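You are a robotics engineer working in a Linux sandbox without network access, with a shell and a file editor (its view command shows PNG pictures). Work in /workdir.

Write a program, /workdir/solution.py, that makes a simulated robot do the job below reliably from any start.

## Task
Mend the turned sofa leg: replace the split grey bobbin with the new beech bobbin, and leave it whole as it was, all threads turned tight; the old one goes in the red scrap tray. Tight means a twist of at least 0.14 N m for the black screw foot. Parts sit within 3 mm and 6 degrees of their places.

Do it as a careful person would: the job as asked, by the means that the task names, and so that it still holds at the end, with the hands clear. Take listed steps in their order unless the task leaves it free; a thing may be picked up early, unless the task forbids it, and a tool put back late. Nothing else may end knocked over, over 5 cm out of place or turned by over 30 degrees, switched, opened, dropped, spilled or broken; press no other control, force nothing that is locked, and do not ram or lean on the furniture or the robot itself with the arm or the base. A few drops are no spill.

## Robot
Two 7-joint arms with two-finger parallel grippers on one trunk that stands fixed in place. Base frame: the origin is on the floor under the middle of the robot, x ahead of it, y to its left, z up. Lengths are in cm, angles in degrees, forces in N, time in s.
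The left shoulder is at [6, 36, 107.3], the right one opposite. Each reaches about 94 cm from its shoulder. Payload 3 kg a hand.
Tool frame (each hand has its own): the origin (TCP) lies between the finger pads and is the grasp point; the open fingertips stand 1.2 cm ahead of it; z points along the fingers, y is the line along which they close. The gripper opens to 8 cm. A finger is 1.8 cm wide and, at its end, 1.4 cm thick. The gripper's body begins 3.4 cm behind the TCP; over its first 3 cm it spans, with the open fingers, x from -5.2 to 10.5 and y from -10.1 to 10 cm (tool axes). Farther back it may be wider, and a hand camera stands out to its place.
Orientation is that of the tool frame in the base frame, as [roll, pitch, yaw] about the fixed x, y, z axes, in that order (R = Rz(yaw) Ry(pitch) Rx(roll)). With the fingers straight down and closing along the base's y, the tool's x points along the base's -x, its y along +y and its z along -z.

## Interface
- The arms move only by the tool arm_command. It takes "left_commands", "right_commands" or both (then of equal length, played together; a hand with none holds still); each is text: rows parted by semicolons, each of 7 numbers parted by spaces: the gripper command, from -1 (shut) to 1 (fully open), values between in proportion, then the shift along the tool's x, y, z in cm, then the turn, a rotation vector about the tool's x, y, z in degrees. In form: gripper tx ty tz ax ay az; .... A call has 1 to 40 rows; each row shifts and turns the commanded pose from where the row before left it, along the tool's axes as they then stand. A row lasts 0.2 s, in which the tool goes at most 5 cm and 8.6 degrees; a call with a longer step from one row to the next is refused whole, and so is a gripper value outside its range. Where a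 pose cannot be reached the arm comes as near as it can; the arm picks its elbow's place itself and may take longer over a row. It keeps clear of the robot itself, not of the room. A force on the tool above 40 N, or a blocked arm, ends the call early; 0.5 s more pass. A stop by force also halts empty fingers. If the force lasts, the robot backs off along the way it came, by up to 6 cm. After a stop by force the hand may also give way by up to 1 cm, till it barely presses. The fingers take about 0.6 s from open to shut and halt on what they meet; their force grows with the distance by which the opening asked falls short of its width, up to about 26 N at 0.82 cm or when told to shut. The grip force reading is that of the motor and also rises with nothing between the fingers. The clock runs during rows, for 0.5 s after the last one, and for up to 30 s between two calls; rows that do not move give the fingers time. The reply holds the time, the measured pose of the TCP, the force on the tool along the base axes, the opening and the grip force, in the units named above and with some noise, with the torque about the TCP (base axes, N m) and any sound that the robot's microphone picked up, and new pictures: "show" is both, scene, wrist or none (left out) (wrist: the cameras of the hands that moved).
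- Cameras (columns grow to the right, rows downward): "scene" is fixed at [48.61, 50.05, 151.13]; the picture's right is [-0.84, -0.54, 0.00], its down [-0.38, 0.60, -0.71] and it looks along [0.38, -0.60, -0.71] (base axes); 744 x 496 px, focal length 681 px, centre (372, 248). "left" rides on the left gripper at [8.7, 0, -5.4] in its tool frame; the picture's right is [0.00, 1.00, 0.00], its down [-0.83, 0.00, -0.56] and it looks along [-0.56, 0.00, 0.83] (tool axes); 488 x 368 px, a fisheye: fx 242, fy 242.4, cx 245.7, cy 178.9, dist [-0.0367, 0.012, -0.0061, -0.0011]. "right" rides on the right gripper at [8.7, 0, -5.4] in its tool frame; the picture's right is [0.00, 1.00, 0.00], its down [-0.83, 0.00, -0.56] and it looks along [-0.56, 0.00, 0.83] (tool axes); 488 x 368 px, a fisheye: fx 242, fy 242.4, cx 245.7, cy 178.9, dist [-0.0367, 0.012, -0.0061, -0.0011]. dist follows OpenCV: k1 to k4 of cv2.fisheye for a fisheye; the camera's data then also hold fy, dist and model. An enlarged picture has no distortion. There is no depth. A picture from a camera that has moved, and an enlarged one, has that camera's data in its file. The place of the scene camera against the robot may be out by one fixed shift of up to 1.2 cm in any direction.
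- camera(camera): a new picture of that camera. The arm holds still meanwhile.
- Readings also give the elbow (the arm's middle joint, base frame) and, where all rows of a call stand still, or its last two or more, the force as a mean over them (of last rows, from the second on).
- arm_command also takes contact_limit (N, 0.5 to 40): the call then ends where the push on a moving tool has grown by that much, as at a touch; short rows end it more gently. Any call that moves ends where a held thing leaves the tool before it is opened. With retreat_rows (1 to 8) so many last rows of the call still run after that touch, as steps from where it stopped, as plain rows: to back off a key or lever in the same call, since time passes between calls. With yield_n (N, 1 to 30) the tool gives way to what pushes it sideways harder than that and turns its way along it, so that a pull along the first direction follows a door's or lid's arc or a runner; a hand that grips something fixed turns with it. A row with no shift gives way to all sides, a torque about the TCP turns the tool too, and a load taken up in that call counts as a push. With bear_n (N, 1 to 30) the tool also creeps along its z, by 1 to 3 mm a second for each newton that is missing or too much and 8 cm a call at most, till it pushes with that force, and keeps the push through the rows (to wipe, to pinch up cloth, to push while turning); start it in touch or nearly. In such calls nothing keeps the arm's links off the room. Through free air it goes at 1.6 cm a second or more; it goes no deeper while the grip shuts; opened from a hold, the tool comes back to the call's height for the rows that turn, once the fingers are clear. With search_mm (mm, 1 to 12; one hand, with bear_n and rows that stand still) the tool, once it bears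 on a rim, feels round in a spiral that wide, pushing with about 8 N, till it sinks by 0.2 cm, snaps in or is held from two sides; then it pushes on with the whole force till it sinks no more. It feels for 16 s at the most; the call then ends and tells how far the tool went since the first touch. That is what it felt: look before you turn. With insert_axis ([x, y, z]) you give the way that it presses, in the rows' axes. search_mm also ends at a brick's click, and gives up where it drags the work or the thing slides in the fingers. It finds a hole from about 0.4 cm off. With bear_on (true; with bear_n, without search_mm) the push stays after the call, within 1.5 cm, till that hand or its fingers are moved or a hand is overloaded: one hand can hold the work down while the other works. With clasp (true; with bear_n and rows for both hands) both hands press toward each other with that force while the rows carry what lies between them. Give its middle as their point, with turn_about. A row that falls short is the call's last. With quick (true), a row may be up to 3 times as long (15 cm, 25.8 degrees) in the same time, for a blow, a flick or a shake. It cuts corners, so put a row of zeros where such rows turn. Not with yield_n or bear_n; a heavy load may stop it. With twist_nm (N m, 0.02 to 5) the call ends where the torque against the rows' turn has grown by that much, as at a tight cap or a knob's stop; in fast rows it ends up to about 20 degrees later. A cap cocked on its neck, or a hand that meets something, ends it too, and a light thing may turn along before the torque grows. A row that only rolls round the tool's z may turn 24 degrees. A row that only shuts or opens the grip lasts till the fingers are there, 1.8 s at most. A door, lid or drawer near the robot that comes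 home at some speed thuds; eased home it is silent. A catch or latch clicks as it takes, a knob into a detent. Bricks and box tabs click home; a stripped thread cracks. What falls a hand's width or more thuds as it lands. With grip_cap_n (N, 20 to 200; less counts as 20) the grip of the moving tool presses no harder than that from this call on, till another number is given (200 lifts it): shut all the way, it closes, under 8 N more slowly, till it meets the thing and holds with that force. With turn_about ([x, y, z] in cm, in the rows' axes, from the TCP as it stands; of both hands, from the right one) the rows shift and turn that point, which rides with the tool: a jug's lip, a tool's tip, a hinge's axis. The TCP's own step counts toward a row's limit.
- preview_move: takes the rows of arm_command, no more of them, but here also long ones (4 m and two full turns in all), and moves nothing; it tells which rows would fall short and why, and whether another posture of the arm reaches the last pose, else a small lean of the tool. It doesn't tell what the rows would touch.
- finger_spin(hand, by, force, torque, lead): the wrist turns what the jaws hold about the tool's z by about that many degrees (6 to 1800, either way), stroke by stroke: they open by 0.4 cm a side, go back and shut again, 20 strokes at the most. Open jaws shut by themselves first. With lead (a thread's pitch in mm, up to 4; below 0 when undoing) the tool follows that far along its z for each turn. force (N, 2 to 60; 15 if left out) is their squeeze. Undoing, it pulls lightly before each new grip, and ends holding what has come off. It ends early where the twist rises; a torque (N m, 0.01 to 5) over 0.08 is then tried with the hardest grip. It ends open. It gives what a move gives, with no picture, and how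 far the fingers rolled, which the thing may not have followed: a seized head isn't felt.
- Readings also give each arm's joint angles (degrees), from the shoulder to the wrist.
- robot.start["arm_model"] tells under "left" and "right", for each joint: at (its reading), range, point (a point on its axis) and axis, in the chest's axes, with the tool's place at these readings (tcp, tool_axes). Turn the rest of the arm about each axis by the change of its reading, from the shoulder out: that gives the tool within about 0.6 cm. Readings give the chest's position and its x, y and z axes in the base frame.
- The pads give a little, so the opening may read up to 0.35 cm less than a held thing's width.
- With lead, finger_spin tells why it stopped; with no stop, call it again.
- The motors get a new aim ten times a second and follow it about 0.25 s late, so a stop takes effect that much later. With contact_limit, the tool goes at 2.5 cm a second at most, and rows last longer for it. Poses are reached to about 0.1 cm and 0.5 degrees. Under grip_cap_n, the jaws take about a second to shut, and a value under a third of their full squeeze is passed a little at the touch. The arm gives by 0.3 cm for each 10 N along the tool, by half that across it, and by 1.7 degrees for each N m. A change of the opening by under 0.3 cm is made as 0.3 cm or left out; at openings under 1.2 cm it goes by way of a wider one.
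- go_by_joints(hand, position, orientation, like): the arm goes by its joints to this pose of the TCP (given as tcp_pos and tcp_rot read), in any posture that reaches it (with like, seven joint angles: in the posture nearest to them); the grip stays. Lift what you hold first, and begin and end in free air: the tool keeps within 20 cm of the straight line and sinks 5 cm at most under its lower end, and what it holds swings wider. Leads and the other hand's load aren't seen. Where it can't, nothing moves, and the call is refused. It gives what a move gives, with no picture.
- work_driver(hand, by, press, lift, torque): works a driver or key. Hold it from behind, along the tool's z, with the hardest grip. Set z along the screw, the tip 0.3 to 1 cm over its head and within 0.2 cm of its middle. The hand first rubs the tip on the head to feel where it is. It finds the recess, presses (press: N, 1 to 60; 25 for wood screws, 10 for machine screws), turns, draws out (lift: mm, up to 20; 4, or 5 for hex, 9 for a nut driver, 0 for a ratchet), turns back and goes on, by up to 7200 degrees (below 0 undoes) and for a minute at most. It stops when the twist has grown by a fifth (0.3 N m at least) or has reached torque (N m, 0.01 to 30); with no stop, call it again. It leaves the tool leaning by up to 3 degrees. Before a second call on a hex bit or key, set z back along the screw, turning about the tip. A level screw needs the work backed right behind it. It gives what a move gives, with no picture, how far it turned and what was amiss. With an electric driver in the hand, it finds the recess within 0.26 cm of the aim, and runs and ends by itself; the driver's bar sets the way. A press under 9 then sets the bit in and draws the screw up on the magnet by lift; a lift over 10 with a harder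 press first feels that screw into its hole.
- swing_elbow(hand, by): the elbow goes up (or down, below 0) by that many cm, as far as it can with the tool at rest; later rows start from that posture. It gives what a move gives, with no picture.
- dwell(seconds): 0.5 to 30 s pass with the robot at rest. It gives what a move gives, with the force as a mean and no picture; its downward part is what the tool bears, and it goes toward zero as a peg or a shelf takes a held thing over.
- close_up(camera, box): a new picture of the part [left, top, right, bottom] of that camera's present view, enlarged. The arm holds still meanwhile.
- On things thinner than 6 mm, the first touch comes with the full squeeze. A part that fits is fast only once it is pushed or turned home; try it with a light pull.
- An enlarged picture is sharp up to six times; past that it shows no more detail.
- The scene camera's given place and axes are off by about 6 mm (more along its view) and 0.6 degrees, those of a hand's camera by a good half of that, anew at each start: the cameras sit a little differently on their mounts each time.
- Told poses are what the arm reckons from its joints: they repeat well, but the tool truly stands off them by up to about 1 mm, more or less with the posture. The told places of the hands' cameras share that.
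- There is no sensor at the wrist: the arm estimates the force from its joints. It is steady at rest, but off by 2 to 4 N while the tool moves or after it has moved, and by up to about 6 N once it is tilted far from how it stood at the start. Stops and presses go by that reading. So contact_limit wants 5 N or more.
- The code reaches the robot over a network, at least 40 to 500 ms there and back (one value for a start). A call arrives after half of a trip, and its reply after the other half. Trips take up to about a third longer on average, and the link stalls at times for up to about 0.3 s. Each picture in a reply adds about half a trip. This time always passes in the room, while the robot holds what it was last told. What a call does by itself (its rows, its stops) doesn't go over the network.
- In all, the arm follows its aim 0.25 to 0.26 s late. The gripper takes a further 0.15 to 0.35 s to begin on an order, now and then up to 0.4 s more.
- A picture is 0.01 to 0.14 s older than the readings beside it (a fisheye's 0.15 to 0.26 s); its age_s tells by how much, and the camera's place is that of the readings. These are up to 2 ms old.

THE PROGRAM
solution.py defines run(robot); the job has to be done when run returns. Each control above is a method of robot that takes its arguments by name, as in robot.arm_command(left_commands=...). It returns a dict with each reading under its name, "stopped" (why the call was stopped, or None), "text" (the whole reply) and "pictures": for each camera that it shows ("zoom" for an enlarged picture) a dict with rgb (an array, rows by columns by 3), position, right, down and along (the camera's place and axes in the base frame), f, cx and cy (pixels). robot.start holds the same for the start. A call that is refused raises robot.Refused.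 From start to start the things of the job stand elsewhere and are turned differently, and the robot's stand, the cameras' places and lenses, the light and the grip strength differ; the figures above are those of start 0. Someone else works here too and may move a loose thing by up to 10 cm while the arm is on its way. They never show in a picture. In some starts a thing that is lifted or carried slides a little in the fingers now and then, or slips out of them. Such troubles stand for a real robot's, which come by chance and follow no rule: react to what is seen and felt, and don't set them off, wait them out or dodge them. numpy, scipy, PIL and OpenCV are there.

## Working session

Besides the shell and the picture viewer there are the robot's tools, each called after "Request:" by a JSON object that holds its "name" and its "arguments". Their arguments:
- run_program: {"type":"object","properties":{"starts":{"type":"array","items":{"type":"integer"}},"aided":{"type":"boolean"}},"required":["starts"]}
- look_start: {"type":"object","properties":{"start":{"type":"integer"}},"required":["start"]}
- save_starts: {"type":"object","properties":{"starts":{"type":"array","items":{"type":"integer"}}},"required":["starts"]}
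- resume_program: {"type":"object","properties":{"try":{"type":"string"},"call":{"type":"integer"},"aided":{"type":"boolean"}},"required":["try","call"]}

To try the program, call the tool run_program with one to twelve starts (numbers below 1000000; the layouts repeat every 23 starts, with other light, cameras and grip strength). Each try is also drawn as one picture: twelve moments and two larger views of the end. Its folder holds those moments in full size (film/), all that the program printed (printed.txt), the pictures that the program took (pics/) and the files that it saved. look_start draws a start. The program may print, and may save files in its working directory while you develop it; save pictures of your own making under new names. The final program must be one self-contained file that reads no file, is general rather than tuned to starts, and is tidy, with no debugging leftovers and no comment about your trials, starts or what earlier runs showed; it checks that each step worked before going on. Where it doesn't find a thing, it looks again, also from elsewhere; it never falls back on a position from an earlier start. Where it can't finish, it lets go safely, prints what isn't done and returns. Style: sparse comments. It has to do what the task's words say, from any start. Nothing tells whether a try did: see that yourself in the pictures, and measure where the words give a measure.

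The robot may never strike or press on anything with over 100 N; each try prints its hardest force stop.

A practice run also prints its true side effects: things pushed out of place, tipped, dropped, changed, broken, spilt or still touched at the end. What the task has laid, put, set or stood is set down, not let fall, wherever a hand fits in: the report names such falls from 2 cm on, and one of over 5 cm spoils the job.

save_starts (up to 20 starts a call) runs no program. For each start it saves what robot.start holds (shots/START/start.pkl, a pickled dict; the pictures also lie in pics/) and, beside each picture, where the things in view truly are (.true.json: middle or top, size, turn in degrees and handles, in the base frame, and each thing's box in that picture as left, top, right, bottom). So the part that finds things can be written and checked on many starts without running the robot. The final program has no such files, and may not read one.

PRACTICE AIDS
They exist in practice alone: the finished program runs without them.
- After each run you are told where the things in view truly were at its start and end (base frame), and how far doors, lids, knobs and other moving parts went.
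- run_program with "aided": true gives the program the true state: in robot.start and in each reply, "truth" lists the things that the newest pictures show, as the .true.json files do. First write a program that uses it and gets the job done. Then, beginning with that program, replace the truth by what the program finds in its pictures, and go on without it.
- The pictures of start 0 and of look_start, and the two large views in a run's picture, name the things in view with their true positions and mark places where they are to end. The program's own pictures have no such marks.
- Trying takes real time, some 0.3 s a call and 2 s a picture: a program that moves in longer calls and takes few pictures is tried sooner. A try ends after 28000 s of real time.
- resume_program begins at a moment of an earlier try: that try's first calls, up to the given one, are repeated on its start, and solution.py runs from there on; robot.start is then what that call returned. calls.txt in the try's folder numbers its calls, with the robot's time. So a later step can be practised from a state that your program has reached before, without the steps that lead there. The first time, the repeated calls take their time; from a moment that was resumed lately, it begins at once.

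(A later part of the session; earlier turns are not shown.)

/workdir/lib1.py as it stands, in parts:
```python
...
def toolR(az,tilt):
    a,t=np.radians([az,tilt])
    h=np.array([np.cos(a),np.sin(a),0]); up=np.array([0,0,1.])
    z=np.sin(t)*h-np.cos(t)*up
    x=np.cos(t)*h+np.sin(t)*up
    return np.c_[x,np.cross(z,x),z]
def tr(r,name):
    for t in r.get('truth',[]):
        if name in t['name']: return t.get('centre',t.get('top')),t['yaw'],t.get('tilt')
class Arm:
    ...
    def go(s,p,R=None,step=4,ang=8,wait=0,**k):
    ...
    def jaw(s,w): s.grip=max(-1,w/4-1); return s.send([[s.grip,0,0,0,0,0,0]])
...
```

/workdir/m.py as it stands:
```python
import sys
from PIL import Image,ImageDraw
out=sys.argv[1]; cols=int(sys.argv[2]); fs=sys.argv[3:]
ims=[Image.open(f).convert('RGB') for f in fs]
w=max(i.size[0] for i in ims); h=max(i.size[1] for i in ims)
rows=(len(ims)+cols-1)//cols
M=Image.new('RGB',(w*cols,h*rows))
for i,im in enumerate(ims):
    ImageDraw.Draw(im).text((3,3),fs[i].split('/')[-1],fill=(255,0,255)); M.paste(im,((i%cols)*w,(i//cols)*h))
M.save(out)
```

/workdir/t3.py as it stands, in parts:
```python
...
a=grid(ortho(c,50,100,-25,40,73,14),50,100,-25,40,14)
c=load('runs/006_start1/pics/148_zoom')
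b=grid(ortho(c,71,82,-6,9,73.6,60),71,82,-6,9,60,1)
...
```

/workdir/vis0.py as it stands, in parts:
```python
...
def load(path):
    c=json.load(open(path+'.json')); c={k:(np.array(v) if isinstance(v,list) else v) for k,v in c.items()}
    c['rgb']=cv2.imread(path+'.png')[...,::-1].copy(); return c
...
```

```bash
cd /workdir; cat > lay.py <<'E'
import json
LAY={}
for s in range(23):
    T={}
    for c in ['scene','left','right']:
        for t in json.load(open(f'shots/{s}/pics/000_{c}.true.json'))['things']: T.setdefault(t['name'],t)
    LAY[s]=dict(leg=T['dark leg collar']['centre'][:2] if 'dark leg collar' in T else None,bob=T.get('new beech bobbin',{}).get('centre',[None]*3)[:2],tray=T['scrap tray']['top'][:2],yaw=T['scrap tray']['yaw'])
if __name__=='__main__':
    for s,v in LAY.items(): print(s,v)
E
python3 lay.py
```

```text
0 {'leg': [76.5, 1.5], 'bob': [63.3, -0.6], 'tray': [78.4, -13.1], 'yaw': -85.0}
1 {'leg': [76.5, 1.5], 'bob': [67.2, 11.5], 'tray': [71.0, -11.4], 'yaw': -109.0}
2 {'leg': [76.5, 1.5], 'bob': [84.2, 0.9], 'tray': [76.1, -12.2], 'yaw': -77.0}
3 {'leg': [76.5, 1.5], 'bob': [83.8, 15.0], 'tray': [76.2, -13.3], 'yaw': -99.0}
4 {'leg': [76.5, 1.5], 'bob': [65.0, -10.0], 'tray': [81.4, -12.3], 'yaw': -92.0}
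5 {'leg': [76.5, -8.5], 'bob': [63.9, -3.0], 'tray': [64.8, -17.2], 'yaw': -84.0}
6 {'leg': [76.5, 1.5], 'bob': [81.9, 18.1], 'tray': [79.2, -11.6], 'yaw': -118.0}
7 {'leg': [76.5, 1.5], 'bob': [69.9, 12.0], 'tray': [80.0, -9.9], 'yaw': -74.0}
8 {'leg': [76.5, -3.5], 'bob': [82.5, 11.5], 'tray': [75.4, -15.1], 'yaw': -83.0}
9 {'leg': [76.5, 1.5], 'bob': [81.5, 11.6], 'tray': [75.2, -12.1], 'yaw': -106.0}
10 {'leg': [76.5, 1.5], 'bob': [81.3, 15.1], 'tray': [72.4, -11.8], 'yaw': -62.0}
11 {'leg': [76.5, 1.5], 'bob': [68.3, 19.4], 'tray': [73.2, -12.4], 'yaw': -79.0}
12 {'leg': [76.5, 1.5], 'bob': [64.1, 9.9], 'tray': [79.0, -12.5], 'yaw': -104.0}
13 {'leg': [76.5, 1.5], 'bob': [59.1, 0.6], 'tray': [73.6, -12.3], 'yaw': -90.0}
14 {'leg': [76.5, 1.5], 'bob': [67.0, 10.2], 'tray': [78.2, -12.4], 'yaw': -74.0}
15 {'leg': [76.5, 1.5], 'bob': [78.8, 19.5], 'tray': [75.4, -12.8], 'yaw': -97.0}
16 {'leg': [76.5, 1.5], 'bob': [83.8, 3.9], 'tray': [81.5, -13.6], 'yaw': -92.0}
17 {'leg': [76.5, 1.5], 'bob': [71.3, -12.4], 'tray': [81.5, -12.5], 'yaw': -90.0}
18 {'leg': [76.5, -3.5], 'bob': [75.9, 9.3], 'tray': [71.9, -15.7], 'yaw': -100.0}
19 {'leg': [76.5, 1.5], 'bob': [74.3, 16.2], 'tray': [74.8, -11.2], 'yaw': -84.0}
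20 {'leg': [76.5, 1.5], 'bob': [67.0, 8.9], 'tray': [75.2, -11.8], 'yaw': -51.0}
21 {'leg': [76.5, -8.5], 'bob': [84.7, -7.5], 'tray': [80.3, -20.7], 'yaw': -66.0}
22 {'leg': [76.5, -3.5], 'bob': [83.2, 7.5], 'tray': [66.7, 9.9], 'yaw': -74.0}
```

```bash
cd /workdir; cat > ex9.py <<'E'
def run(robot):
    L=Arm(robot,'left'); A=Arm(robot,'right')
    R=toolR(28,40); h=np.array([np.cos(np.radians(28)),np.sin(np.radians(28)),0])
    last={}
    def see(tag):
        r=robot.camera(camera='right'); b=tr(r,'new'); t=tr(r,'red scrap') or tr(r,'scrap')
        if t and 'tray' in last and np.hypot(*(np.array(t[0][:2])-last['tray']))>.3: print('TRAY moved',t)
        if t: last['tray']=np.array(t[0][:2])
        return b
    b0=tr(robot.start,'new')
    L.go([42,36,106]); A.go([56,-14,102],toolR(-90,0),ang=8.4); A.go([58,-6,100],R,ang=8.4)
    b=see('s'); print('b',b0,b)
    spots=[[66,16],[65,0],[62,10],[66,17],[65,1]]
    for c in range(4):
        for k in range(3):
            if b is None or b[2]>10 or b[0][2]<73: return
            g=np.r_[b[0][:2],74.7]-.1*h; A.grip=.7
            A.go([*g[:2],87]); A.go(g+[0,0,4]); b2=see('h')
            if b2 and np.hypot(*(np.array(b2[0])-b[0])[:2])<.3: break
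            print('MOVED',round(A.r['clock']),b,b2); b=b2; A.go([*g[:2],87])
        A.go(g,step=2,wait=1); A.jaw(0); w0=A.w
        A.go([*g[:2],87],step=3); b1=see('l'); w1=A.w; d1=b1 and ((np.array(b1[0])-A.p).round(1).tolist(),b1[2]); s1=A.r['stopped']
        A.go([*spots[c],87]); b=see('c'); d2=b and ((np.array(b[0])-A.p).round(1).tolist(),b[2])
        print(c,'t',round(A.r['clock']),w0,w1,d1,s1,A.w,d2,A.r['stopped'],[l for l in A.r['text'].split('\n') if 'sound' in l or 'heard' in l])
        if A.w>1:
            A.go([*spots[c],77]); A.go([*spots[c],74.7],step=.5,contact_limit=6); A.jaw(6.8); A.go([*spots[c],87])
        else: A.jaw(8); A.go([58,0,100])
        b=see('p')
E
cat lib1.py ex9.py > solution.py
```

```text
(no output)
```

Request:
{"name": "run_program", "arguments": {"starts": [0,1,7,12,14,20,23,24,30,35,37,43], "aided": true}}

```text
start 0: the program ran to its end; ended at 41 s after 30 calls; force stops 0; side effects: none; picture: runs/011_start0/film.png
truly, at the start (base frame, cm): new beech bobbin middle [63.3, -0.6, 74.2], turned -139.0 degrees; dark leg collar middle [76.5, 1.5, 77.8], turned -90.0 degrees; grey leg baluster middle [76.5, 1.5, 79.6], turned -90.0 degrees; white leg bead middle [76.5, 1.5, 81.5], turned -90.0 degrees; brass leg ferrule middle [76.5, 1.5, 82.6], turned -90.0 degrees; black screw foot middle [76.5, 1.5, 84.1], turned -90.0 degrees; split grey bobbin middle [76.5, 1.5, 76.0], turned -90.0 degrees; scrap tray top [78.4, -13.1, 73.4], turned -85.0 degrees; green velvet swatch middle [64.0, 28.8, 74.4], turned -90.0 degrees; teal corduroy swatch middle [62.0, 36.4, 74.4], turned -90.0 degrees; brass post cap middle [60.0, 42.8, 73.6], turned -90.0 degrees; ribbed card rest middle [72.0, 32.6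, 73.6], turned -90.0 degrees; brass post cap middle [60.0, 47.6, 73.6], turned -90.0 degrees; red canvas swatch middle [78.0, 28.8, 74.4], turned -90.0 degrees; blue twill swatch middle [78.2, 36.4, 74.4], turned -90.0 degrees
truly, at the end (base frame, cm): new beech bobbin middle [63.7, 8.3, 74.2], turned 146.0 degrees; dark leg collar middle [76.5, 1.5, 77.8], turned -90.0 degrees; grey leg baluster middle [76.5, 1.5, 79.6], turned -90.0 degrees; white leg bead middle [76.5, 1.5, 81.5], turned -90.0 degrees; brass leg ferrule middle [76.5, 1.5, 82.6], turned -90.0 degrees; black screw foot middle [76.5, 1.5, 84.1], turned -90.0 degrees; split grey bobbin middle [76.5, 1.5, 76.0], turned -90.0 degrees; scrap tray top [78.4, -13.1, 73.4], turned -85.0 degrees; red scrap tray middle [78.4, -13.1, 74.4], turned -85.0 degrees; teal corduroy swatch middle [62.0, 36.4, 74.4], turned -90.0 degrees; brass post cap middle [60.0, 42.8, 73.6], turned -90.0 degrees; brass post cap middle [60.0, 47.6, 73.6], turned -90.0 degrees; green velvet swatch middle [64.0, 28.8, 74.4], turned -90.0 degrees; pink linen swatch middle [63.3, 54.0, 74.4], turned -90.0 degrees; red canvas swatch middle [78.0, 28.8, 74.4], turned -90.0 degrees; ribbed card rest middle [72.0, 32.6, 73.6], turned -90.0 degrees
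b ([63.3, -0.6, 74.2], -139.0, 0) ([63.3, -0.6, 74.2], -139.0, 0)
0 t 20 4.83 4.83 ([0.1, 0.0, -0.4], 1) None 4.83 ([0.1, 0.0, -0.5], 1) None []
1 t 37 4.86 1.13 ([-2.1, -7.6, -12.7], 180) stopped in row 5 (right hand): the held thing left the tool; the commanded pose is now the measured one 0.0 ([-1.4, 8.3, -12.8], 180) None []

start 1: the program ran to its end; ended at 74 s after 60 calls; force stops 0; side effects: none; picture: runs/011_start1/film.png
truly, at the start (base frame, cm): new beech bobbin middle [67.2, 11.5, 74.2], turned -21.0 degrees; dark leg collar middle [76.5, 1.5, 77.8], turned -90.0 degrees; grey leg baluster middle [76.5, 1.5, 79.6], turned -90.0 degrees; white leg bead middle [76.5, 1.5, 81.5], turned -90.0 degrees; brass leg ferrule middle [76.5, 1.5, 82.6], turned -90.0 degrees; black screw foot middle [76.5, 1.5, 84.1], turned -90.0 degrees; split grey bobbin middle [76.5, 1.5, 76.0], turned -90.0 degrees; scrap tray top [71.0, -11.4, 73.4], turned -109.0 degrees; green velvet swatch middle [64.0, 28.8, 74.4], turned -90.0 degrees; teal corduroy swatch middle [62.0, 36.4, 74.4], turned -90.0 degrees; ribbed card rest middle [72.0, 32.6, 73.6], turned -90.0 degrees; red canvas swatch middle [78.0, 28.8, 74.4], turned -90.0 degrees; brass post cap middle [60.0, 42.8, 73.6], turned -90.0 degrees
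truly, at the end (base frame, cm): new beech bobbin middle [66.0, 17.1, 74.2], turned -20.0 degrees; dark leg collar middle [76.5, 1.5, 77.8], turned -90.0 degrees; grey leg baluster middle [76.5, 1.5, 79.6], turned -90.0 degrees; white leg bead middle [76.5, 1.5, 81.5], turned -90.0 degrees; brass leg ferrule middle [76.5, 1.5, 82.6], turned -90.0 degrees; black screw foot middle [76.5, 1.5, 84.1], turned -90.0 degrees; split grey bobbin middle [76.5, 1.5, 76.0], turned -90.0 degrees; scrap tray top [71.0, -11.4, 73.4], turned -109.0 degrees; green velvet swatch middle [64.0, 28.8, 74.4], turned -90.0 degrees; red canvas swatch middle [78.0, 28.8, 74.4], turned -90.0 degrees; ribbed card rest middle [72.0, 32.6, 73.6], turned -90.0 degrees; teal corduroy swatch middle [62.0, 36.4, 74.4], turned -90.0 degrees; blue twill swatch middle [78.2, 36.4, 74.4], turned -90.0 degrees; brass post cap middle [60.0, 42.8, 73.6], turned -90.0 degrees; red scrap tray middle [71.0, -11.4, 74.4], turned -109.0 degrees; sample book back board middle [74.2, 45.2, 76.0], turned -90.0 degrees
b ([67.2, 11.5, 74.2], -21.0, 0) ([67.2, 11.5, 74.2], -21.0, 0)
0 t 19 4.83 4.83 ([0.1, 0.2, -0.4], 1) None 4.83 ([0.1, 0.2, -0.5], 1) None []
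1 t 35 4.81 4.81 ([0.1, 0.2, -0.4], 1) None 4.83 ([0.1, 0.0, -0.4], 1) None []
2 t 51 4.83 4.81 ([0.1, 0.1, -0.4], 1) None 4.83 ([0.1, 0.2, -0.5], 1) None []
3 t 68 4.83 4.83 ([0.1, 0.1, -0.4], 1) None 4.83 ([0.1, 0.1, -0.5], 1) None []

start 7: the program ran to its end; ended at 74 s after 60 calls; force stops 0; side effects: none; picture: runs/011_start7/film.png
truly, at the start (base frame, cm): new beech bobbin middle [69.9, 12.0, 74.2], turned -89.0 degrees; dark leg collar middle [76.5, 1.5, 77.8], turned -90.0 degrees; grey leg baluster middle [76.5, 1.5, 79.6], turned -90.0 degrees; white leg bead middle [76.5, 1.5, 81.5], turned -90.0 degrees; brass leg ferrule middle [76.5, 1.5, 82.6], turned -90.0 degrees; black screw foot middle [76.5, 1.5, 84.1], turned -90.0 degrees; split grey bobbin middle [76.5, 1.5, 76.0], turned -90.0 degrees; scrap tray top [80.0, -9.9, 73.4], turned -74.0 degrees; teal corduroy swatch middle [62.0, 36.4, 74.4], turned -90.0 degrees; green velvet swatch middle [64.0, 28.8, 74.4], turned -90.0 degrees; brass post cap middle [60.0, 42.8, 73.6], turned -90.0 degrees; brass post cap middle [60.0, 47.6, 73.6], turned -90.0 degrees; ribbed card rest middle [72.0, 32.6, 73.6], turned -90.0 degrees; red canvas swatch middle [78.0, 28.8, 74.4], turned -90.0 degrees; blue twill swatch middle [78.2, 36.4, 74.4], turned -90.0 degrees; pink linen swatch middle [63.3, 54.0, 74.4], turned -90.0 degrees
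truly, at the end (base frame, cm): new beech bobbin middle [66.1, 17.1, 74.2], turned -88.0 degrees; dark leg collar middle [76.5, 1.5, 77.8], turned -90.0 degrees; grey leg baluster middle [76.5, 1.5, 79.6], turned -90.0 degrees; white leg bead middle [76.5, 1.5, 81.5], turned -90.0 degrees; brass leg ferrule middle [76.5, 1.5, 82.6], turned -90.0 degrees; black screw foot middle [76.5, 1.5, 84.1], turned -90.0 degrees; split grey bobbin middle [76.5, 1.5, 76.0], turned -90.0 degrees; scrap tray top [80.0, -9.9, 73.4], turned -74.0 degrees; green velvet swatch middle [64.0, 28.8, 74.4], turned -90.0 degrees; red canvas swatch middle [78.0, 28.8, 74.4], turned -90.0 degrees; ribbed card rest middle [72.0, 32.6, 73.6], turned -90.0 degrees; teal corduroy swatch middle [62.0, 36.4, 74.4], turned -90.0 degrees; blue twill swatch middle [78.2, 36.4, 74.4], turned -90.0 degrees; brass post cap middle [60.0, 42.8, 73.6], turned -90.0 degrees; sample book back board middle [74.2, 45.2, 76.0], turned -90.0 degrees; red scrap tray middle [80.0, -9.9, 74.4], turned -74.0 degrees
b ([69.9, 12.0, 74.2], -89.0, 0) ([69.9, 12.0, 74.2], -89.0, 0)
0 t 19 4.81 4.81 ([0.1, 0.0, -0.4], 0) None 4.81 ([0.1, 0.1, -0.5], 0) None []
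1 t 36 4.79 4.79 ([0.0, 0.1, -0.4], 0) None 4.79 ([0.2, 0.0, -0.6], 0) None []
2 t 52 4.79 4.79 ([0.2, 0.0, -0.5], 0) None 4.79 ([0.1, 0.1, -0.5], 0) None []
3 t 68 4.79 4.79 ([0.2, 0.3, -0.5], 1) None 4.79 ([0.2, 0.1, -0.5], 1) None []

start 12: the program ran to its end; ended at 87 s after 60 calls; force stops 0; side effects: none; picture: runs/011_start12/film.png
truly, at the start (base frame, cm): new beech bobbin middle [64.1, 9.9, 74.2], turned 23.0 degrees; dark leg collar middle [76.5, 1.5, 77.8], turned -90.0 degrees; grey leg baluster middle [76.5, 1.5, 79.6], turned -90.0 degrees; white leg bead middle [76.5, 1.5, 81.5], turned -90.0 degrees; brass leg ferrule middle [76.5, 1.5, 82.6], turned -90.0 degrees; black screw foot middle [76.5, 1.5, 84.1], turned -90.0 degrees; split grey bobbin middle [76.5, 1.5, 76.0], turned -90.0 degrees; scrap tray top [79.0, -12.5, 73.4], turned -104.0 degrees; green velvet swatch middle [64.0, 28.8, 74.4], turned -90.0 degrees; teal corduroy swatch middle [62.0, 36.4, 74.4], turned -90.0 degrees; ribbed card rest middle [72.0, 32.6, 73.6], turned -90.0 degrees; red canvas swatch middle [78.0, 28.8, 74.4], turned -90.0 degrees; brass post cap middle [60.0, 42.8, 73.6], turned -90.0 degrees; blue twill swatch middle [78.2, 36.4, 74.4], turned -90.0 degrees; brass post cap middle [60.0, 47.6, 73.6], turned -90.0 degrees; sample book back board middle [74.2, 45.2, 76.0], turned -90.0 degrees
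truly, at the end (base frame, cm): new beech bobbin middle [66.1, 17.1, 74.2], turned 27.0 degrees; dark leg collar middle [76.5, 1.5, 77.8], turned -90.0 degrees; grey leg baluster middle [76.5, 1.5, 79.6], turned -90.0 degrees; white leg bead middle [76.5, 1.5, 81.5], turned -90.0 degrees; brass leg ferrule middle [76.5, 1.5, 82.6], turned -90.0 degrees; black screw foot middle [76.5, 1.5, 84.1], turned -90.0 degrees; split grey bobbin middle [76.5, 1.5, 76.0], turned -90.0 degrees; scrap tray top [79.0, -12.5, 73.4], turned -104.0 degrees; green velvet swatch middle [64.0, 28.8, 74.4], turned -90.0 degrees; red canvas swatch middle [78.0, 28.8, 74.4], turned -90.0 degrees; ribbed card rest middle [72.0, 32.6, 73.6], turned -90.0 degrees; teal corduroy swatch middle [62.0, 36.4, 74.4], turned -90.0 degrees; blue twill swatch middle [78.2, 36.4, 74.4], turned -90.0 degrees; brass post cap middle [60.0, 42.8, 73.6], turned -90.0 degrees; sample book back board middle [74.2, 45.2, 76.0], turned -90.0 degrees; brass post cap middle [60.0, 47.6, 73.6], turned -90.0 degrees
b ([64.1, 9.9, 74.2], 23.0, 0) ([64.1, 9.9, 74.2], 23.0, 0)
0 t 22 4.68 4.68 ([-0.0, 0.1, -0.4], 1) None 4.68 ([0.0, 0.1, -0.4], 1) None []
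1 t 42 4.68 4.68 ([0.0, 0.1, -0.3], 1) None 4.68 ([0.1, 0.1, -0.4], 1) None []
2 t 60 4.68 4.68 ([0.0, 0.0, -0.5], 0) None 4.68 ([0.0, 0.1, -0.5], 0) None []
3 t 79 4.68 4.68 ([0.1, 0.1, -0.5], 0) None 4.68 ([0.0, 0.1, -0.5], 0) None []

start 14: the program ran to its end; ended at 69 s after 60 calls; force stops 0; side effects: none; picture: runs/011_start14/film.png
truly, at the start (base frame, cm): new beech bobbin middle [67.0, 10.2, 74.2], turned -43.0 degrees; dark leg collar middle [76.5, 1.5, 77.8], turned -90.0 degrees; grey leg baluster middle [76.5, 1.5, 79.6], turned -90.0 degrees; white leg bead middle [76.5, 1.5, 81.5], turned -90.0 degrees; brass leg ferrule middle [76.5, 1.5, 82.6], turned -90.0 degrees; black screw foot middle [76.5, 1.5, 84.1], turned -90.0 degrees; split grey bobbin middle [76.5, 1.5, 76.0], turned -90.0 degrees; scrap tray top [78.2, -12.4, 73.4], turned -74.0 degrees; green velvet swatch middle [64.0, 28.8, 74.4], turned -90.0 degrees; teal corduroy swatch middle [62.0, 36.4, 74.4], turned -90.0 degrees; brass post cap middle [60.0, 42.8, 73.6], turned -90.0 degrees; ribbed card rest middle [72.0, 32.6, 73.6], turned -90.0 degrees; red canvas swatch middle [78.0, 28.8, 74.4], turned -90.0 degrees; brass post cap middle [60.0, 47.6, 73.6], turned -90.0 degrees; blue twill swatch middle [78.2, 36.4, 74.4], turned -90.0 degrees; sample book back board middle [74.2, 45.2, 76.0], turned -90.0 degrees
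truly, at the end (base frame, cm): new beech bobbin middle [66.1, 17.1, 74.2], turned -44.0 degrees; dark leg collar middle [76.5, 1.5, 77.8], turned -90.0 degrees; grey leg baluster middle [76.5, 1.5, 79.6], turned -90.0 degrees; white leg bead middle [76.5, 1.5, 81.5], turned -90.0 degrees; brass leg ferrule middle [76.5, 1.5, 82.6], turned -90.0 degrees; black screw foot middle [76.5, 1.5, 84.1], turned -90.0 degrees; split grey bobbin middle [76.5, 1.5, 76.0], turned -90.0 degrees; scrap tray top [78.2, -12.4, 73.4], turned -74.0 degrees; green velvet swatch middle [64.0, 28.8, 74.4], turned -90.0 degrees; red canvas swatch middle [78.0, 28.8, 74.4], turned -90.0 degrees; ribbed card rest middle [72.0, 32.6, 73.6], turned -90.0 degrees; teal corduroy swatch middle [62.0, 36.4, 74.4], turned -90.0 degrees; blue twill swatch middle [78.2, 36.4, 74.4], turned -90.0 degrees; brass post cap middle [60.0, 42.8, 73.6], turned -90.0 degrees; sample book back board middle [74.2, 45.2, 76.0], turned -90.0 degrees; brass post cap middle [60.0, 47.6, 73.6], turned -90.0 degrees
b ([67.0, 10.2, 74.2], -43.0, 0) ([67.0, 10.2, 74.2], -43.0, 0)
0 t 19 4.68 4.68 ([0.1, 0.0, -0.4], 0) None 4.68 ([0.0, 0.1, -0.5], 0) None []
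1 t 34 4.68 4.68 ([-0.0, 0.1, -0.4], 0) None 4.68 ([0.1, 0.0, -0.3], 0) None []
2 t 48 4.68 4.68 ([0.1, 0.1, -0.5], 0) None 4.68 ([-0.0, 0.1, -0.5], 0) None []
3 t 63 4.68 4.68 ([0.2, 0.2, -0.4], 0) None 4.68 ([0.1, 0.2, -0.4], 0) None []

start 20: the program ran to its end; ended at 77 s after 60 calls; force stops 0; side effects: none; picture: runs/011_start20/film.png
truly, at the start (base frame, cm): new beech bobbin middle [67.0, 8.9, 74.2], turned 60.0 degrees; dark leg collar middle [76.5, 1.5, 77.8], turned -90.0 degrees; grey leg baluster middle [76.5, 1.5, 79.6], turned -90.0 degrees; white leg bead middle [76.5, 1.5, 81.5], turned -90.0 degrees; brass leg ferrule middle [76.5, 1.5, 82.6], turned -90.0 degrees; black screw foot middle [76.5, 1.5, 84.1], turned -90.0 degrees; split grey bobbin middle [76.5, 1.5, 76.0], turned -90.0 degrees; scrap tray top [75.2, -11.8, 73.4], turned -51.0 degrees; red scrap tray middle [75.2, -11.8, 74.4], turned -51.0 degrees; green velvet swatch middle [64.0, 28.8, 74.4], turned -90.0 degrees; teal corduroy swatch middle [62.0, 36.4, 74.4], turned -90.0 degrees; ribbed card rest middle [72.0, 32.6, 73.6], turned -90.0 degrees; brass post cap middle [60.0, 42.8, 73.6], turned -90.0 degrees; red canvas swatch middle [78.0, 28.8, 74.4], turned -90.0 degrees
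truly, at the end (base frame, cm): new beech bobbin middle [67.0, 17.2, 74.2], turned 53.0 degrees; dark leg collar middle [76.5, 1.5, 77.8], turned -90.0 degrees; grey leg baluster middle [76.5, 1.5, 79.6], turned -90.0 degrees; white leg bead middle [76.5, 1.5, 81.5], turned -90.0 degrees; brass leg ferrule middle [76.5, 1.5, 82.6], turned -90.0 degrees; black screw foot middle [76.5, 1.5, 84.1], turned -90.0 degrees; split grey bobbin middle [76.5, 1.5, 76.0], turned -90.0 degrees; scrap tray top [75.2, -11.8, 73.4], turned -51.0 degrees; green velvet swatch middle [64.0, 28.8, 74.4], turned -90.0 degrees; red canvas swatch middle [78.0, 28.8, 74.4], turned -90.0 degrees; ribbed card rest middle [72.0, 32.6, 73.6], turned -90.0 degrees; teal corduroy swatch middle [62.0, 36.4, 74.4], turned -90.0 degrees; blue twill swatch middle [78.2, 36.4, 74.4], turned -90.0 degrees; brass post cap middle [60.0, 42.8, 73.6], turned -90.0 degrees; sample book back board middle [74.2, 45.2, 76.0], turned -90.0 degrees; red scrap tray middle [75.2, -11.8, 74.4], turned -51.0 degrees
b ([67.0, 8.9, 74.2], 60.0, 0) ([67.0, 8.9, 74.2], 60.0, 0)
0 t 19 4.67 4.67 ([0.1, 0.1, -0.5], 0) None 4.67 ([0.1, 0.0, -0.5], 0) None []
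1 t 37 4.67 4.67 ([0.1, 0.1, -0.5], 0) None 4.67 ([0.1, 0.0, -0.5], 0) None []
2 t 54 4.66 4.66 ([0.0, 0.1, -0.4], 0) None 4.63 ([0.0, 0.1, -0.5], 6) None []
3 t 70 4.66 4.66 ([0.1, 0.1, -0.3], 0) None 4.66 ([0.0, -0.0, -0.4], 0) None []

start 23: the program crashed; ended at 0 s after 1 calls; force stops 0; side effects: none; picture: runs/011_start23/film.png
truly, at the start (base frame, cm): new beech bobbin middle [63.3, -0.6, 74.2], turned -139.0 degrees; dark leg collar middle [76.5, 1.5, 77.8], turned -90.0 degrees; grey leg baluster middle [76.5, 1.5, 79.6], turned -90.0 degrees; white leg bead middle [76.5, 1.5, 81.5], turned -90.0 degrees; brass leg ferrule middle [76.5, 1.5, 82.6], turned -90.0 degrees; black screw foot middle [76.5, 1.5, 84.1], turned -90.0 degrees; split grey bobbin middle [76.5, 1.5, 76.0], turned -90.0 degrees; scrap tray top [78.4, -13.1, 73.4], turned -85.0 degrees; green velvet swatch middle [64.0, 28.8, 74.4], turned -90.0 degrees; teal corduroy swatch middle [62.0, 36.4, 74.4], turned -90.0 degrees; red canvas swatch middle [78.0, 28.8, 74.4], turned -90.0 degrees; ribbed card rest middle [72.0, 32.6, 73.6], turned -90.0 degrees; red scrap tray middle [78.4, -13.1, 74.4], turned -85.0 degrees; blue twill swatch middle [78.2, 36.4, 74.4], turned -90.0 degrees; brass post cap middle [60.0, 42.8, 73.6], turned -90.0 degrees; brass post cap middle [60.0, 47.6, 73.6], turned -90.0 degrees
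truly, at the end (base frame, cm): new beech bobbin middle [63.3, -0.6, 74.2], turned -139.0 degrees; dark leg collar middle [76.5, 1.5, 77.8], turned -90.0 degrees; grey leg baluster middle [76.5, 1.5, 79.6], turned -90.0 degrees; white leg bead middle [76.5, 1.5, 81.5], turned -90.0 degrees; brass leg ferrule middle [76.5, 1.5, 82.6], turned -90.0 degrees; black screw foot middle [76.5, 1.5, 84.1], turned -90.0 degrees; split grey bobbin middle [76.5, 1.5, 76.0], turned -90.0 degrees; scrap tray top [78.4, -13.1, 73.4], turned -85.0 degrees; green velvet swatch middle [64.0, 28.8, 74.4], turned -90.0 degrees; teal corduroy swatch middle [62.0, 36.4, 74.4], turned -90.0 degrees; red canvas swatch middle [78.0, 28.8, 74.4], turned -90.0 degrees; ribbed card rest middle [72.0, 32.6, 73.6], turned -90.0 degrees; red scrap tray middle [78.4, -13.1, 74.4], turned -85.0 degrees; blue twill swatch middle [78.2, 36.4, 74.4], turned -90.0 degrees; brass post cap middle [60.0, 42.8, 73.6], turned -90.0 degrees; brass post cap middle [60.0, 47.6, 73.6], turned -90.0 degrees
Traceback (most recent call last):
  File "solution.py", line 56, in run
    L.go([42,36,106]); A.go([56,-14,102],toolR(-90,0),ang=8.4); A.go([58,-6,100],R,ang=8.4)
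    ~~~~^^^^^^^^^^^^^
  File "solution.py", line 35, in go
    return s.send(rows,**k)
           ~~~~~~^^^^^^^^^^
  File "solution.py", line 22, in send
    r=s.upd(s.robot.arm_command(**{s.side+'_commands':'; '.join(' '.join('%.4f'%v for v in r) for r in rows)},**k))
            ~~~~~~~~~~~~~~~~~~~^^^^^^^^^^^^^^^^^^^^^^^^^^^^^^^^^^^^^^^^^^^^^^^^^^^^^^^^^^^^^^^^^^^^^^^^^^^^^^^^^^^
Refused: 1.0025 is not a number from -1 to 1

start 24: the program ran to its end; ended at 77 s after 60 calls; force stops 0; side effects: none; picture: runs/011_start24/film.png
truly, at the start (base frame, cm): new beech bobbin middle [67.2, 11.5, 74.2], turned -21.0 degrees; dark leg collar middle [76.5, 1.5, 77.8], turned -90.0 degrees; grey leg baluster middle [76.5, 1.5, 79.6], turned -90.0 degrees; white leg bead middle [76.5, 1.5, 81.5], turned -90.0 degrees; brass leg ferrule middle [76.5, 1.5, 82.6], turned -90.0 degrees; black screw foot middle [76.5, 1.5, 84.1], turned -90.0 degrees; split grey bobbin middle [76.5, 1.5, 76.0], turned -90.0 degrees; scrap tray top [71.0, -11.4, 73.4], turned -109.0 degrees; green velvet swatch middle [64.0, 28.8, 74.4], turned -90.0 degrees; teal corduroy swatch middle [62.0, 36.4, 74.4], turned -90.0 degrees; ribbed card rest middle [72.0, 32.6, 73.6], turned -90.0 degrees; red canvas swatch middle [78.0, 28.8, 74.4], turned -90.0 degrees; blue twill swatch middle [78.2, 36.4, 74.4], turned -90.0 degrees; brass post cap middle [60.0, 42.8, 73.6], turned -90.0 degrees; red scrap tray middle [71.0, -11.4, 74.4], turned -109.0 degrees; sample book back board middle [74.2, 45.2, 76.0], turned -90.0 degrees
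truly, at the end (base frame, cm): new beech bobbin middle [66.0, 17.0, 74.2], turned -19.0 degrees; dark leg collar middle [76.5, 1.5, 77.8], turned -90.0 degrees; grey leg baluster middle [76.5, 1.5, 79.6], turned -90.0 degrees; white leg bead middle [76.5, 1.5, 81.5], turned -90.0 degrees; brass leg ferrule middle [76.5, 1.5, 82.6], turned -90.0 degrees; black screw foot middle [76.5, 1.5, 84.1], turned -90.0 degrees; split grey bobbin middle [76.5, 1.5, 76.0], turned -90.0 degrees; scrap tray top [71.0, -11.4, 73.4], turned -109.0 degrees; green velvet swatch middle [64.0, 28.8, 74.4], turned -90.0 degrees; red canvas swatch middle [78.0, 28.8, 74.4], turned -90.0 degrees; ribbed card rest middle [72.0, 32.6, 73.6], turned -90.0 degrees; teal corduroy swatch middle [62.0, 36.4, 74.4], turned -90.0 degrees; blue twill swatch middle [78.2, 36.4, 74.4], turned -90.0 degrees; brass post cap middle [60.0, 42.8, 73.6], turned -90.0 degrees; red scrap tray middle [71.0, -11.4, 74.4], turned -109.0 degrees; sample book back board middle [74.2, 45.2, 76.0], turned -90.0 degrees
b ([67.2, 11.5, 74.2], -21.0, 0) ([67.2, 11.5, 74.2], -21.0, 0)
0 t 19 4.83 4.83 ([0.1, -0.0, -0.4], 1) None 4.83 ([0.1, 0.1, -0.5], 1) None []
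1 t 36 4.83 4.83 ([0.1, 0.1, -0.3], 1) None 4.83 ([0.1, 0.0, -0.4], 1) None []
2 t 51 4.83 4.83 ([0.1, 0.0, -0.3], 1) None 4.83 ([0.1, 0.1, -0.4], 1) None []
3 t 70 4.83 4.83 ([0.1, 0.0, -0.4], 1) None 4.83 ([0.1, 0.1, -0.5], 1) None []

start 30: the program ran to its end; ended at 83 s after 60 calls; force stops 0; side effects: none; picture: runs/011_start30/film.png
truly, at the start (base frame, cm): new beech bobbin middle [69.9, 12.0, 74.2], turned -89.0 degrees; dark leg collar middle [76.5, 1.5, 77.8], turned -90.0 degrees; grey leg baluster middle [76.5, 1.5, 79.6], turned -90.0 degrees; white leg bead middle [76.5, 1.5, 81.5], turned -90.0 degrees; brass leg ferrule middle [76.5, 1.5, 82.6], turned -90.0 degrees; black screw foot middle [76.5, 1.5, 84.1], turned -90.0 degrees; split grey bobbin middle [76.5, 1.5, 76.0], turned -90.0 degrees; scrap tray top [80.0, -9.9, 73.4], turned -74.0 degrees; teal corduroy swatch middle [62.0, 36.4, 74.4], turned -90.0 degrees; green velvet swatch middle [64.0, 28.8, 74.4], turned -90.0 degrees; brass post cap middle [60.0, 42.8, 73.6], turned -90.0 degrees; ribbed card rest middle [72.0, 32.6, 73.6], turned -90.0 degrees; brass post cap middle [60.0, 47.6, 73.6], turned -90.0 degrees; blue twill swatch middle [78.2, 36.4, 74.4], turned -90.0 degrees; red canvas swatch middle [78.0, 28.8, 74.4], turned -90.0 degrees; sample book back board middle [74.2, 45.2, 76.0], turned -90.0 degrees
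truly, at the end (base frame, cm): new beech bobbin middle [66.0, 17.1, 74.2], turned -81.0 degrees; dark leg collar middle [76.5, 1.5, 77.8], turned -90.0 degrees; grey leg baluster middle [76.5, 1.5, 79.6], turned -90.0 degrees; white leg bead middle [76.5, 1.5, 81.5], turned -90.0 degrees; brass leg ferrule middle [76.5, 1.5, 82.6], turned -90.0 degrees; black screw foot middle [76.5, 1.5, 84.1], turned -90.0 degrees; split grey bobbin middle [76.5, 1.5, 76.0], turned -90.0 degrees; scrap tray top [80.0, -9.9, 73.4], turned -74.0 degrees; green velvet swatch middle [64.0, 28.8, 74.4], turned -90.0 degrees; red canvas swatch middle [78.0, 28.8, 74.4], turned -90.0 degrees; ribbed card rest middle [72.0, 32.6, 73.6], turned -90.0 degrees; teal corduroy swatch middle [62.0, 36.4, 74.4], turned -90.0 degrees; blue twill swatch middle [78.2, 36.4, 74.4], turned -90.0 degrees; brass post cap middle [60.0, 42.8, 73.6], turned -90.0 degrees; sample book back board middle [74.2, 45.2, 76.0], turned -90.0 degrees; red scrap tray middle [80.0, -9.9, 74.4], turned -74.0 degrees
b ([69.9, 12.0, 74.2], -89.0, 0) ([69.9, 12.0, 74.2], -89.0, 0)
0 t 21 4.76 4.76 ([0.2, 0.1, -0.3], 2) None 4.76 ([0.2, 0.1, -0.4], 2) None []
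1 t 39 4.76 4.76 ([0.2, 0.1, -0.4], 0) None 4.74 ([0.2, 0.1, -0.5], 0) None []
2 t 58 4.68 4.68 ([0.1, 0.0, -0.4], 2) None 4.68 ([0.1, 0.1, -0.3], 2) None []
3 t 76 4.66 4.66 ([0.2, 0.1, -0.4], 1) None 4.66 ([0.1, 0.1, -0.4], 1) None []

start 35: the program ran to its end; ended at 90 s after 60 calls; force stops 0; side effects: none; picture: runs/011_start35/film.png
truly, at the start (base frame, cm): new beech bobbin middle [64.1, 9.9, 74.2], turned 23.0 degrees; dark leg collar middle [76.5, 1.5, 77.8], turned -90.0 degrees; grey leg baluster middle [76.5, 1.5, 79.6], turned -90.0 degrees; white leg bead middle [76.5, 1.5, 81.5], turned -90.0 degrees; brass leg ferrule middle [76.5, 1.5, 82.6], turned -90.0 degrees; black screw foot middle [76.5, 1.5, 84.1], turned -90.0 degrees; split grey bobbin middle [76.5, 1.5, 76.0], turned -90.0 degrees; scrap tray top [79.0, -12.5, 73.4], turned -104.0 degrees; green velvet swatch middle [64.0, 28.8, 74.4], turned -90.0 degrees; teal corduroy swatch middle [62.0, 36.4, 74.4], turned -90.0 degrees; brass post cap middle [60.0, 42.8, 73.6], turned -90.0 degrees
truly, at the end (base frame, cm): new beech bobbin middle [66.2, 17.0, 74.2], turned 25.0 degrees; dark leg collar middle [76.5, 1.5, 77.8], turned -90.0 degrees; grey leg baluster middle [76.5, 1.5, 79.6], turned -90.0 degrees; white leg bead middle [76.5, 1.5, 81.5], turned -90.0 degrees; brass leg ferrule middle [76.5, 1.5, 82.6], turned -90.0 degrees; black screw foot middle [76.5, 1.5, 84.1], turned -90.0 degrees; split grey bobbin middle [76.5, 1.5, 76.0], turned -90.0 degrees; scrap tray top [79.0, -12.5, 73.4], turned -104.0 degrees; green velvet swatch middle [64.0, 28.8, 74.4], turned -90.0 degrees; red canvas swatch middle [78.0, 28.8, 74.4], turned -90.0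 degrees; ribbed card rest middle [72.0, 32.6, 73.6], turned -90.0 degrees; teal corduroy swatch middle [62.0, 36.4, 74.4], turned -90.0 degrees; blue twill swatch middle [78.2, 36.4, 74.4], turned -90.0 degrees; brass post cap middle [60.0, 42.8, 73.6], turned -90.0 degrees; sample book back board middle [74.2, 45.2, 76.0], turned -90.0 degrees; brass post cap middle [60.0, 47.6, 73.6], turned -90.0 degrees
b ([64.1, 9.9, 74.2], 23.0, 0) ([64.1, 9.9, 74.2], 23.0, 0)
0 t 23 4.72 4.72 ([0.1, 0.0, -0.4], 2) None 4.72 ([0.1, -0.0, -0.5], 2) None []
1 t 43 4.72 4.72 ([0.0, 0.0, -0.4], 0) None 4.72 ([0.1, -0.0, -0.4], 0) None []
2 t 62 4.72 4.72 ([0.1, -0.1, -0.5], 1) None 4.72 ([0.2, 0.0, -0.5], 1) None []
3 t 82 4.69 4.69 ([0.1, 0.2, -0.6], 1) None 4.69 ([0.1, 0.0, -0.6], 1) None []

start 37: the program crashed; ended at 0 s after 1 calls; force stops 0; side effects: none; picture: runs/011_start37/film.png
truly, at the start (base frame, cm): new beech bobbin middle [67.0, 10.2, 74.2], turned -43.0 degrees; dark leg collar middle [76.5, 1.5, 77.8], turned -90.0 degrees; grey leg baluster middle [76.5, 1.5, 79.6], turned -90.0 degrees; white leg bead middle [76.5, 1.5, 81.5], turned -90.0 degrees; brass leg ferrule middle [76.5, 1.5, 82.6], turned -90.0 degrees; black screw foot middle [76.5, 1.5, 84.1], turned -90.0 degrees; split grey bobbin middle [76.5, 1.5, 76.0], turned -90.0 degrees; scrap tray top [78.2, -12.4, 73.4], turned -74.0 degrees; green velvet swatch middle [64.0, 28.8, 74.4], turned -90.0 degrees; teal corduroy swatch middle [62.0, 36.4, 74.4], turned -90.0 degrees; brass post cap middle [60.0, 42.8, 73.6], turned -90.0 degrees; ribbed card rest middle [72.0, 32.6, 73.6], turned -90.0 degrees
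truly, at the end (base frame, cm): new beech bobbin middle [67.0, 10.2, 74.2], turned -43.0 degrees; dark leg collar middle [76.5, 1.5, 77.8], turned -90.0 degrees; grey leg baluster middle [76.5, 1.5, 79.6], turned -90.0 degrees; white leg bead middle [76.5, 1.5, 81.5], turned -90.0 degrees; brass leg ferrule middle [76.5, 1.5, 82.6], turned -90.0 degrees; black screw foot middle [76.5, 1.5, 84.1], turned -90.0 degrees; split grey bobbin middle [76.5, 1.5, 76.0], turned -90.0 degrees; scrap tray top [78.2, -12.4, 73.4], turned -74.0 degrees; green velvet swatch middle [64.0, 28.8, 74.4], turned -90.0 degrees; teal corduroy swatch middle [62.0, 36.4, 74.4], turned -90.0 degrees; brass post cap middle [60.0, 42.8, 73.6], turned -90.0 degrees; ribbed card rest middle [72.0, 32.6, 73.6], turned -90.0 degrees
Traceback (most recent call last):
  File "solution.py", line 56, in run
    L.go([42,36,106]); A.go([56,-14,102],toolR(-90,0),ang=8.4); A.go([58,-6,100],R,ang=8.4)
    ~~~~^^^^^^^^^^^^^
  File "solution.py", line 35, in go
    return s.send(rows,**k)
           ~~~~~~^^^^^^^^^^
  File "solution.py", line 22, in send
    r=s.upd(s.robot.arm_command(**{s.side+'_commands':'; '.join(' '.join('%.4f'%v for v in r) for r in rows)},**k))
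            ~~~~~~~~~~~~~~~~~~~^^^^^^^^^^^^^^^^^^^^^^^^^^^^^^^^^^^^^^^^^^^^^^^^^^^^^^^^^^^^^^^^^^^^^^^^^^^^^^^^^^^
Refused: 1.0025 is not a number from -1 to 1

start 43: the program ran to its end; ended at 66 s after 60 calls; force stops 0; side effects: none; picture: runs/011_start43/film.png
truly, at the start (base frame, cm): new beech bobbin middle [67.0, 8.9, 74.2], turned 60.0 degrees; dark leg collar middle [76.5, 1.5, 77.8], turned -90.0 degrees; grey leg baluster middle [76.5, 1.5, 79.6], turned -90.0 degrees; white leg bead middle [76.5, 1.5, 81.5], turned -90.0 degrees; brass leg ferrule middle [76.5, 1.5, 82.6], turned -90.0 degrees; black screw foot middle [76.5, 1.5, 84.1], turned -90.0 degrees; split grey bobbin middle [76.5, 1.5, 76.0], turned -90.0 degrees; scrap tray top [75.2, -11.8, 73.4], turned -51.0 degrees; green velvet swatch middle [64.0, 28.8, 74.4], turned -90.0 degrees; red scrap tray middle [75.2, -11.8, 74.4], turned -51.0 degrees; teal corduroy swatch middle [62.0, 36.4, 74.4], turned -90.0 degrees; brass post cap middle [60.0, 42.8, 73.6], turned -90.0 degrees; ribbed card rest middle [72.0, 32.6, 73.6], turned -90.0 degrees; brass post cap middle [60.0, 47.6, 73.6], turned -90.0 degrees; red canvas swatch middle [78.0, 28.8, 74.4], turned -90.0 degrees; blue twill swatch middle [78.2, 36.4, 74.4], turned -90.0 degrees
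truly, at the end (base frame, cm): new beech bobbin middle [66.0, 17.0, 74.2], turned 63.0 degrees; dark leg collar middle [76.5, 1.5, 77.8], turned -90.0 degrees; grey leg baluster middle [76.5, 1.5, 79.6], turned -90.0 degrees; white leg bead middle [76.5, 1.5, 81.5], turned -90.0 degrees; brass leg ferrule middle [76.5, 1.5, 82.6], turned -90.0 degrees; black screw foot middle [76.5, 1.5, 84.1], turned -90.0 degrees; split grey bobbin middle [76.5, 1.5, 76.0], turned -90.0 degrees; scrap tray top [75.2, -11.8, 73.4], turned -51.0 degrees; green velvet swatch middle [64.0, 28.8, 74.4], turned -90.0 degrees; red canvas swatch middle [78.0, 28.8, 74.4], turned -90.0 degrees; ribbed card rest middle [72.0, 32.6, 73.6], turned -90.0 degrees; teal corduroy swatch middle [62.0, 36.4, 74.4], turned -90.0 degrees; blue twill swatch middle [78.2, 36.4, 74.4], turned -90.0 degrees; brass post cap middle [60.0, 42.8, 73.6], turned -90.0 degrees; sample book back board middle [74.2, 45.2, 76.0], turned -90.0 degrees; red scrap tray middle [75.2, -11.8, 74.4], turned -51.0 degrees
b ([67.0, 8.9, 74.2], 60.0, 0) ([67.0, 8.9, 74.2], 60.0, 0)
0 t 17 4.69 4.69 ([-0.0, 0.0, -0.4], 1) None 4.69 ([-0.0, 0.1, -0.5], 1) None []
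1 t 32 4.68 4.68 ([0.1, 0.1, -0.4], 0) None 4.68 ([0.1, -0.0, -0.4], 0) None []
2 t 46 4.67 4.67 ([0.2, 0.2, -0.4], 1) None 4.67 ([0.1, 0.1, -0.4], 1) None []
3 t 60 4.67 4.67 ([0.0, 0.1, -0.5], 1) None 4.67 ([0.1, 0.0, -0.6], 1) None []
```

```bash
cd /workdir; ls runs/006_start1/pics/*.png | tr '\n' ' ' | sed 's#runs/006_start1/pics/##g'; echo; ls runs/007_start1/pics/*.png | tr '\n' ' '| sed 's#runs/007_start1/pics/##g'; cat runs/006_start1/solution.py | sed -n '/def run/,$p'
```

```text
051_right.png 056_zoom.png 059_zoom.png 061_zoom.png 063_zoom.png 067_zoom.png 070_zoom.png 074_zoom.png 077_zoom.png 079_zoom.png 081_zoom.png 085_zoom.png 089_zoom.png 092_zoom.png 095_zoom.png 097_zoom.png 099_zoom.png 104_zoom.png 107_zoom.png 110_zoom.png 113_zoom.png 115_zoom.png 117_zoom.png 122_zoom.png 125_zoom.png 128_zoom.png 131_zoom.png 133_zoom.png 135_zoom.png 140_zoom.png 143_zoom.png 146_zoom.png 148_zoom.png 149_zoom.png 
127_zoom.png 138_zoom.png 141_zoom.png 147_zoom.png 151_zoom.png 158_zoom.png 166_zoom.png 173_zoom.png 177_zoom.png 186_zoom.png 189_zoom.png 193_zoom.png 197_zoom.png 206_zoom.png 209_zoom.png 215_zoom.png 219_zoom.png 228_zoom.png 231_zoom.png 235_zoom.png 242_zoom.png 250_zoom.png 257_zoom.png 264_zoom.png 268_zoom.png 277_zoom.png 280_zoom.png 284_zoom.png 291_zoom.png 298_zoom.png 306_zoom.png 311_zoom.png 315_zoom.png 326_zoom.png 328_zoom.png 331_zoom.png 334_zoom.png 337_zoom.png 340_zoom.png 343_zoom.png 345_zoom.png def run(robot):
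    print(robot.start.keys())
    A=Arm(robot,'right'); A.grip=-1
    leg=np.array([76.5,1.5])
    A.go([76.5,1.45,88],step=1)
    A.go([62,-14,88],toolR(270,0))
    for i in range(6):
        A.send([[-1,2,0,0,0,0,0]]); a=A.p
        A.send([[-1,-2,0,0,0,0,0]]); print('drift',a,A.p)
    A.go([59,-14,77],toolR(270,0))
    A.go([59,-14,74.2],step=.5,contact_limit=6)
    A.grip=0.3; A.send([[A.grip,0,0,0,0,0,0]]); A.go([59,-14,90],show='wrist'); print(tr(A.r,'foot'))
    A.go([70,-2,92],toolR(340,0)); A.go([74,0,90],toolR(28,40))
    R=toolR(28,40); h=np.array([np.cos(np.radians(28)),np.sin(np.radians(28)),0])
    low=1.2*np.cos(np.radians(40))+.9*np.sin(np.radians(40))
    def zoom(): 
        return robot.close_up(camera='right',box=[165,190,325,340])
    parts=[('ferrule',82.1,2.6,[60,6]),('bead',80.9,3.4,[59,13]),('baluster',78.3,4.2,[66,-1]),('collar',77.3,4.4,[66,18]),('split',74.8,5,[71,-11.4])]
    for name,z0,d,spot in parts:
        A.grip=(d+1.6)/4-1
        dz=low+0.15 if z0 not in(78.3,74.8) else low+.3
        g=np.r_[leg,z0+dz]-0.15*h
        A.go([*g[:2],87.5],R); zoom()
        A.go(g,R,step=1.5); A.go(g,R,step=1.5); zoom()
        A.grip=-1; A.send([[-1,0,0,0,0,0,0]]); print(name,'width',A.r['right_grip_width'],A.r['right_gripper_force'],A.r['right_wrist_force'],A.p); print(tr(zoom(),name))
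        A.go([*g[:2],87.5],R,step=.7); print(tr(zoom(),name))
        s=np.r_[spot,73+dz+.1+(0.4 if name=='split' else 0)]
        A.go([*s[:2],87.5],R); A.go(s+[0,0,1],R,step=2); A.go(s,R,step=.5,contact_limit=6); print(tr(zoom(),name))
        A.grip=(d+1.2)/4-1; A.send([[A.grip,0,0,0,0,0,0]])
        A.go(s+[0,0,3],R,step=2); print(tr(zoom(),name))
        A.go([*s[:2],87.5],R)
    A.grip=1
    A.go([76.5,1.5,87],R); zoom()
    A.go([70,-2,84],R);  robot.close_up(camera='right',box=[165,60,325,220])
    robot.close_up(camera='scene',box=[260,270,384,400])
```

```bash
cd /workdir; P=runs/006_start1/pics; python3 m.py my/a.png 4 $P/063_zoom.png $P/081_zoom.png $P/099_zoom.png $P/117_zoom.png $P/135_zoom.png runs/007_start1/pics/138_zoom.png runs/007_start1/pics/141_zoom.png $P/148_zoom.png $P/074_zoom.png $P/089_zoom.png $P/107_zoom.png $P/125_zoom.png
```

```text
(no output)
```

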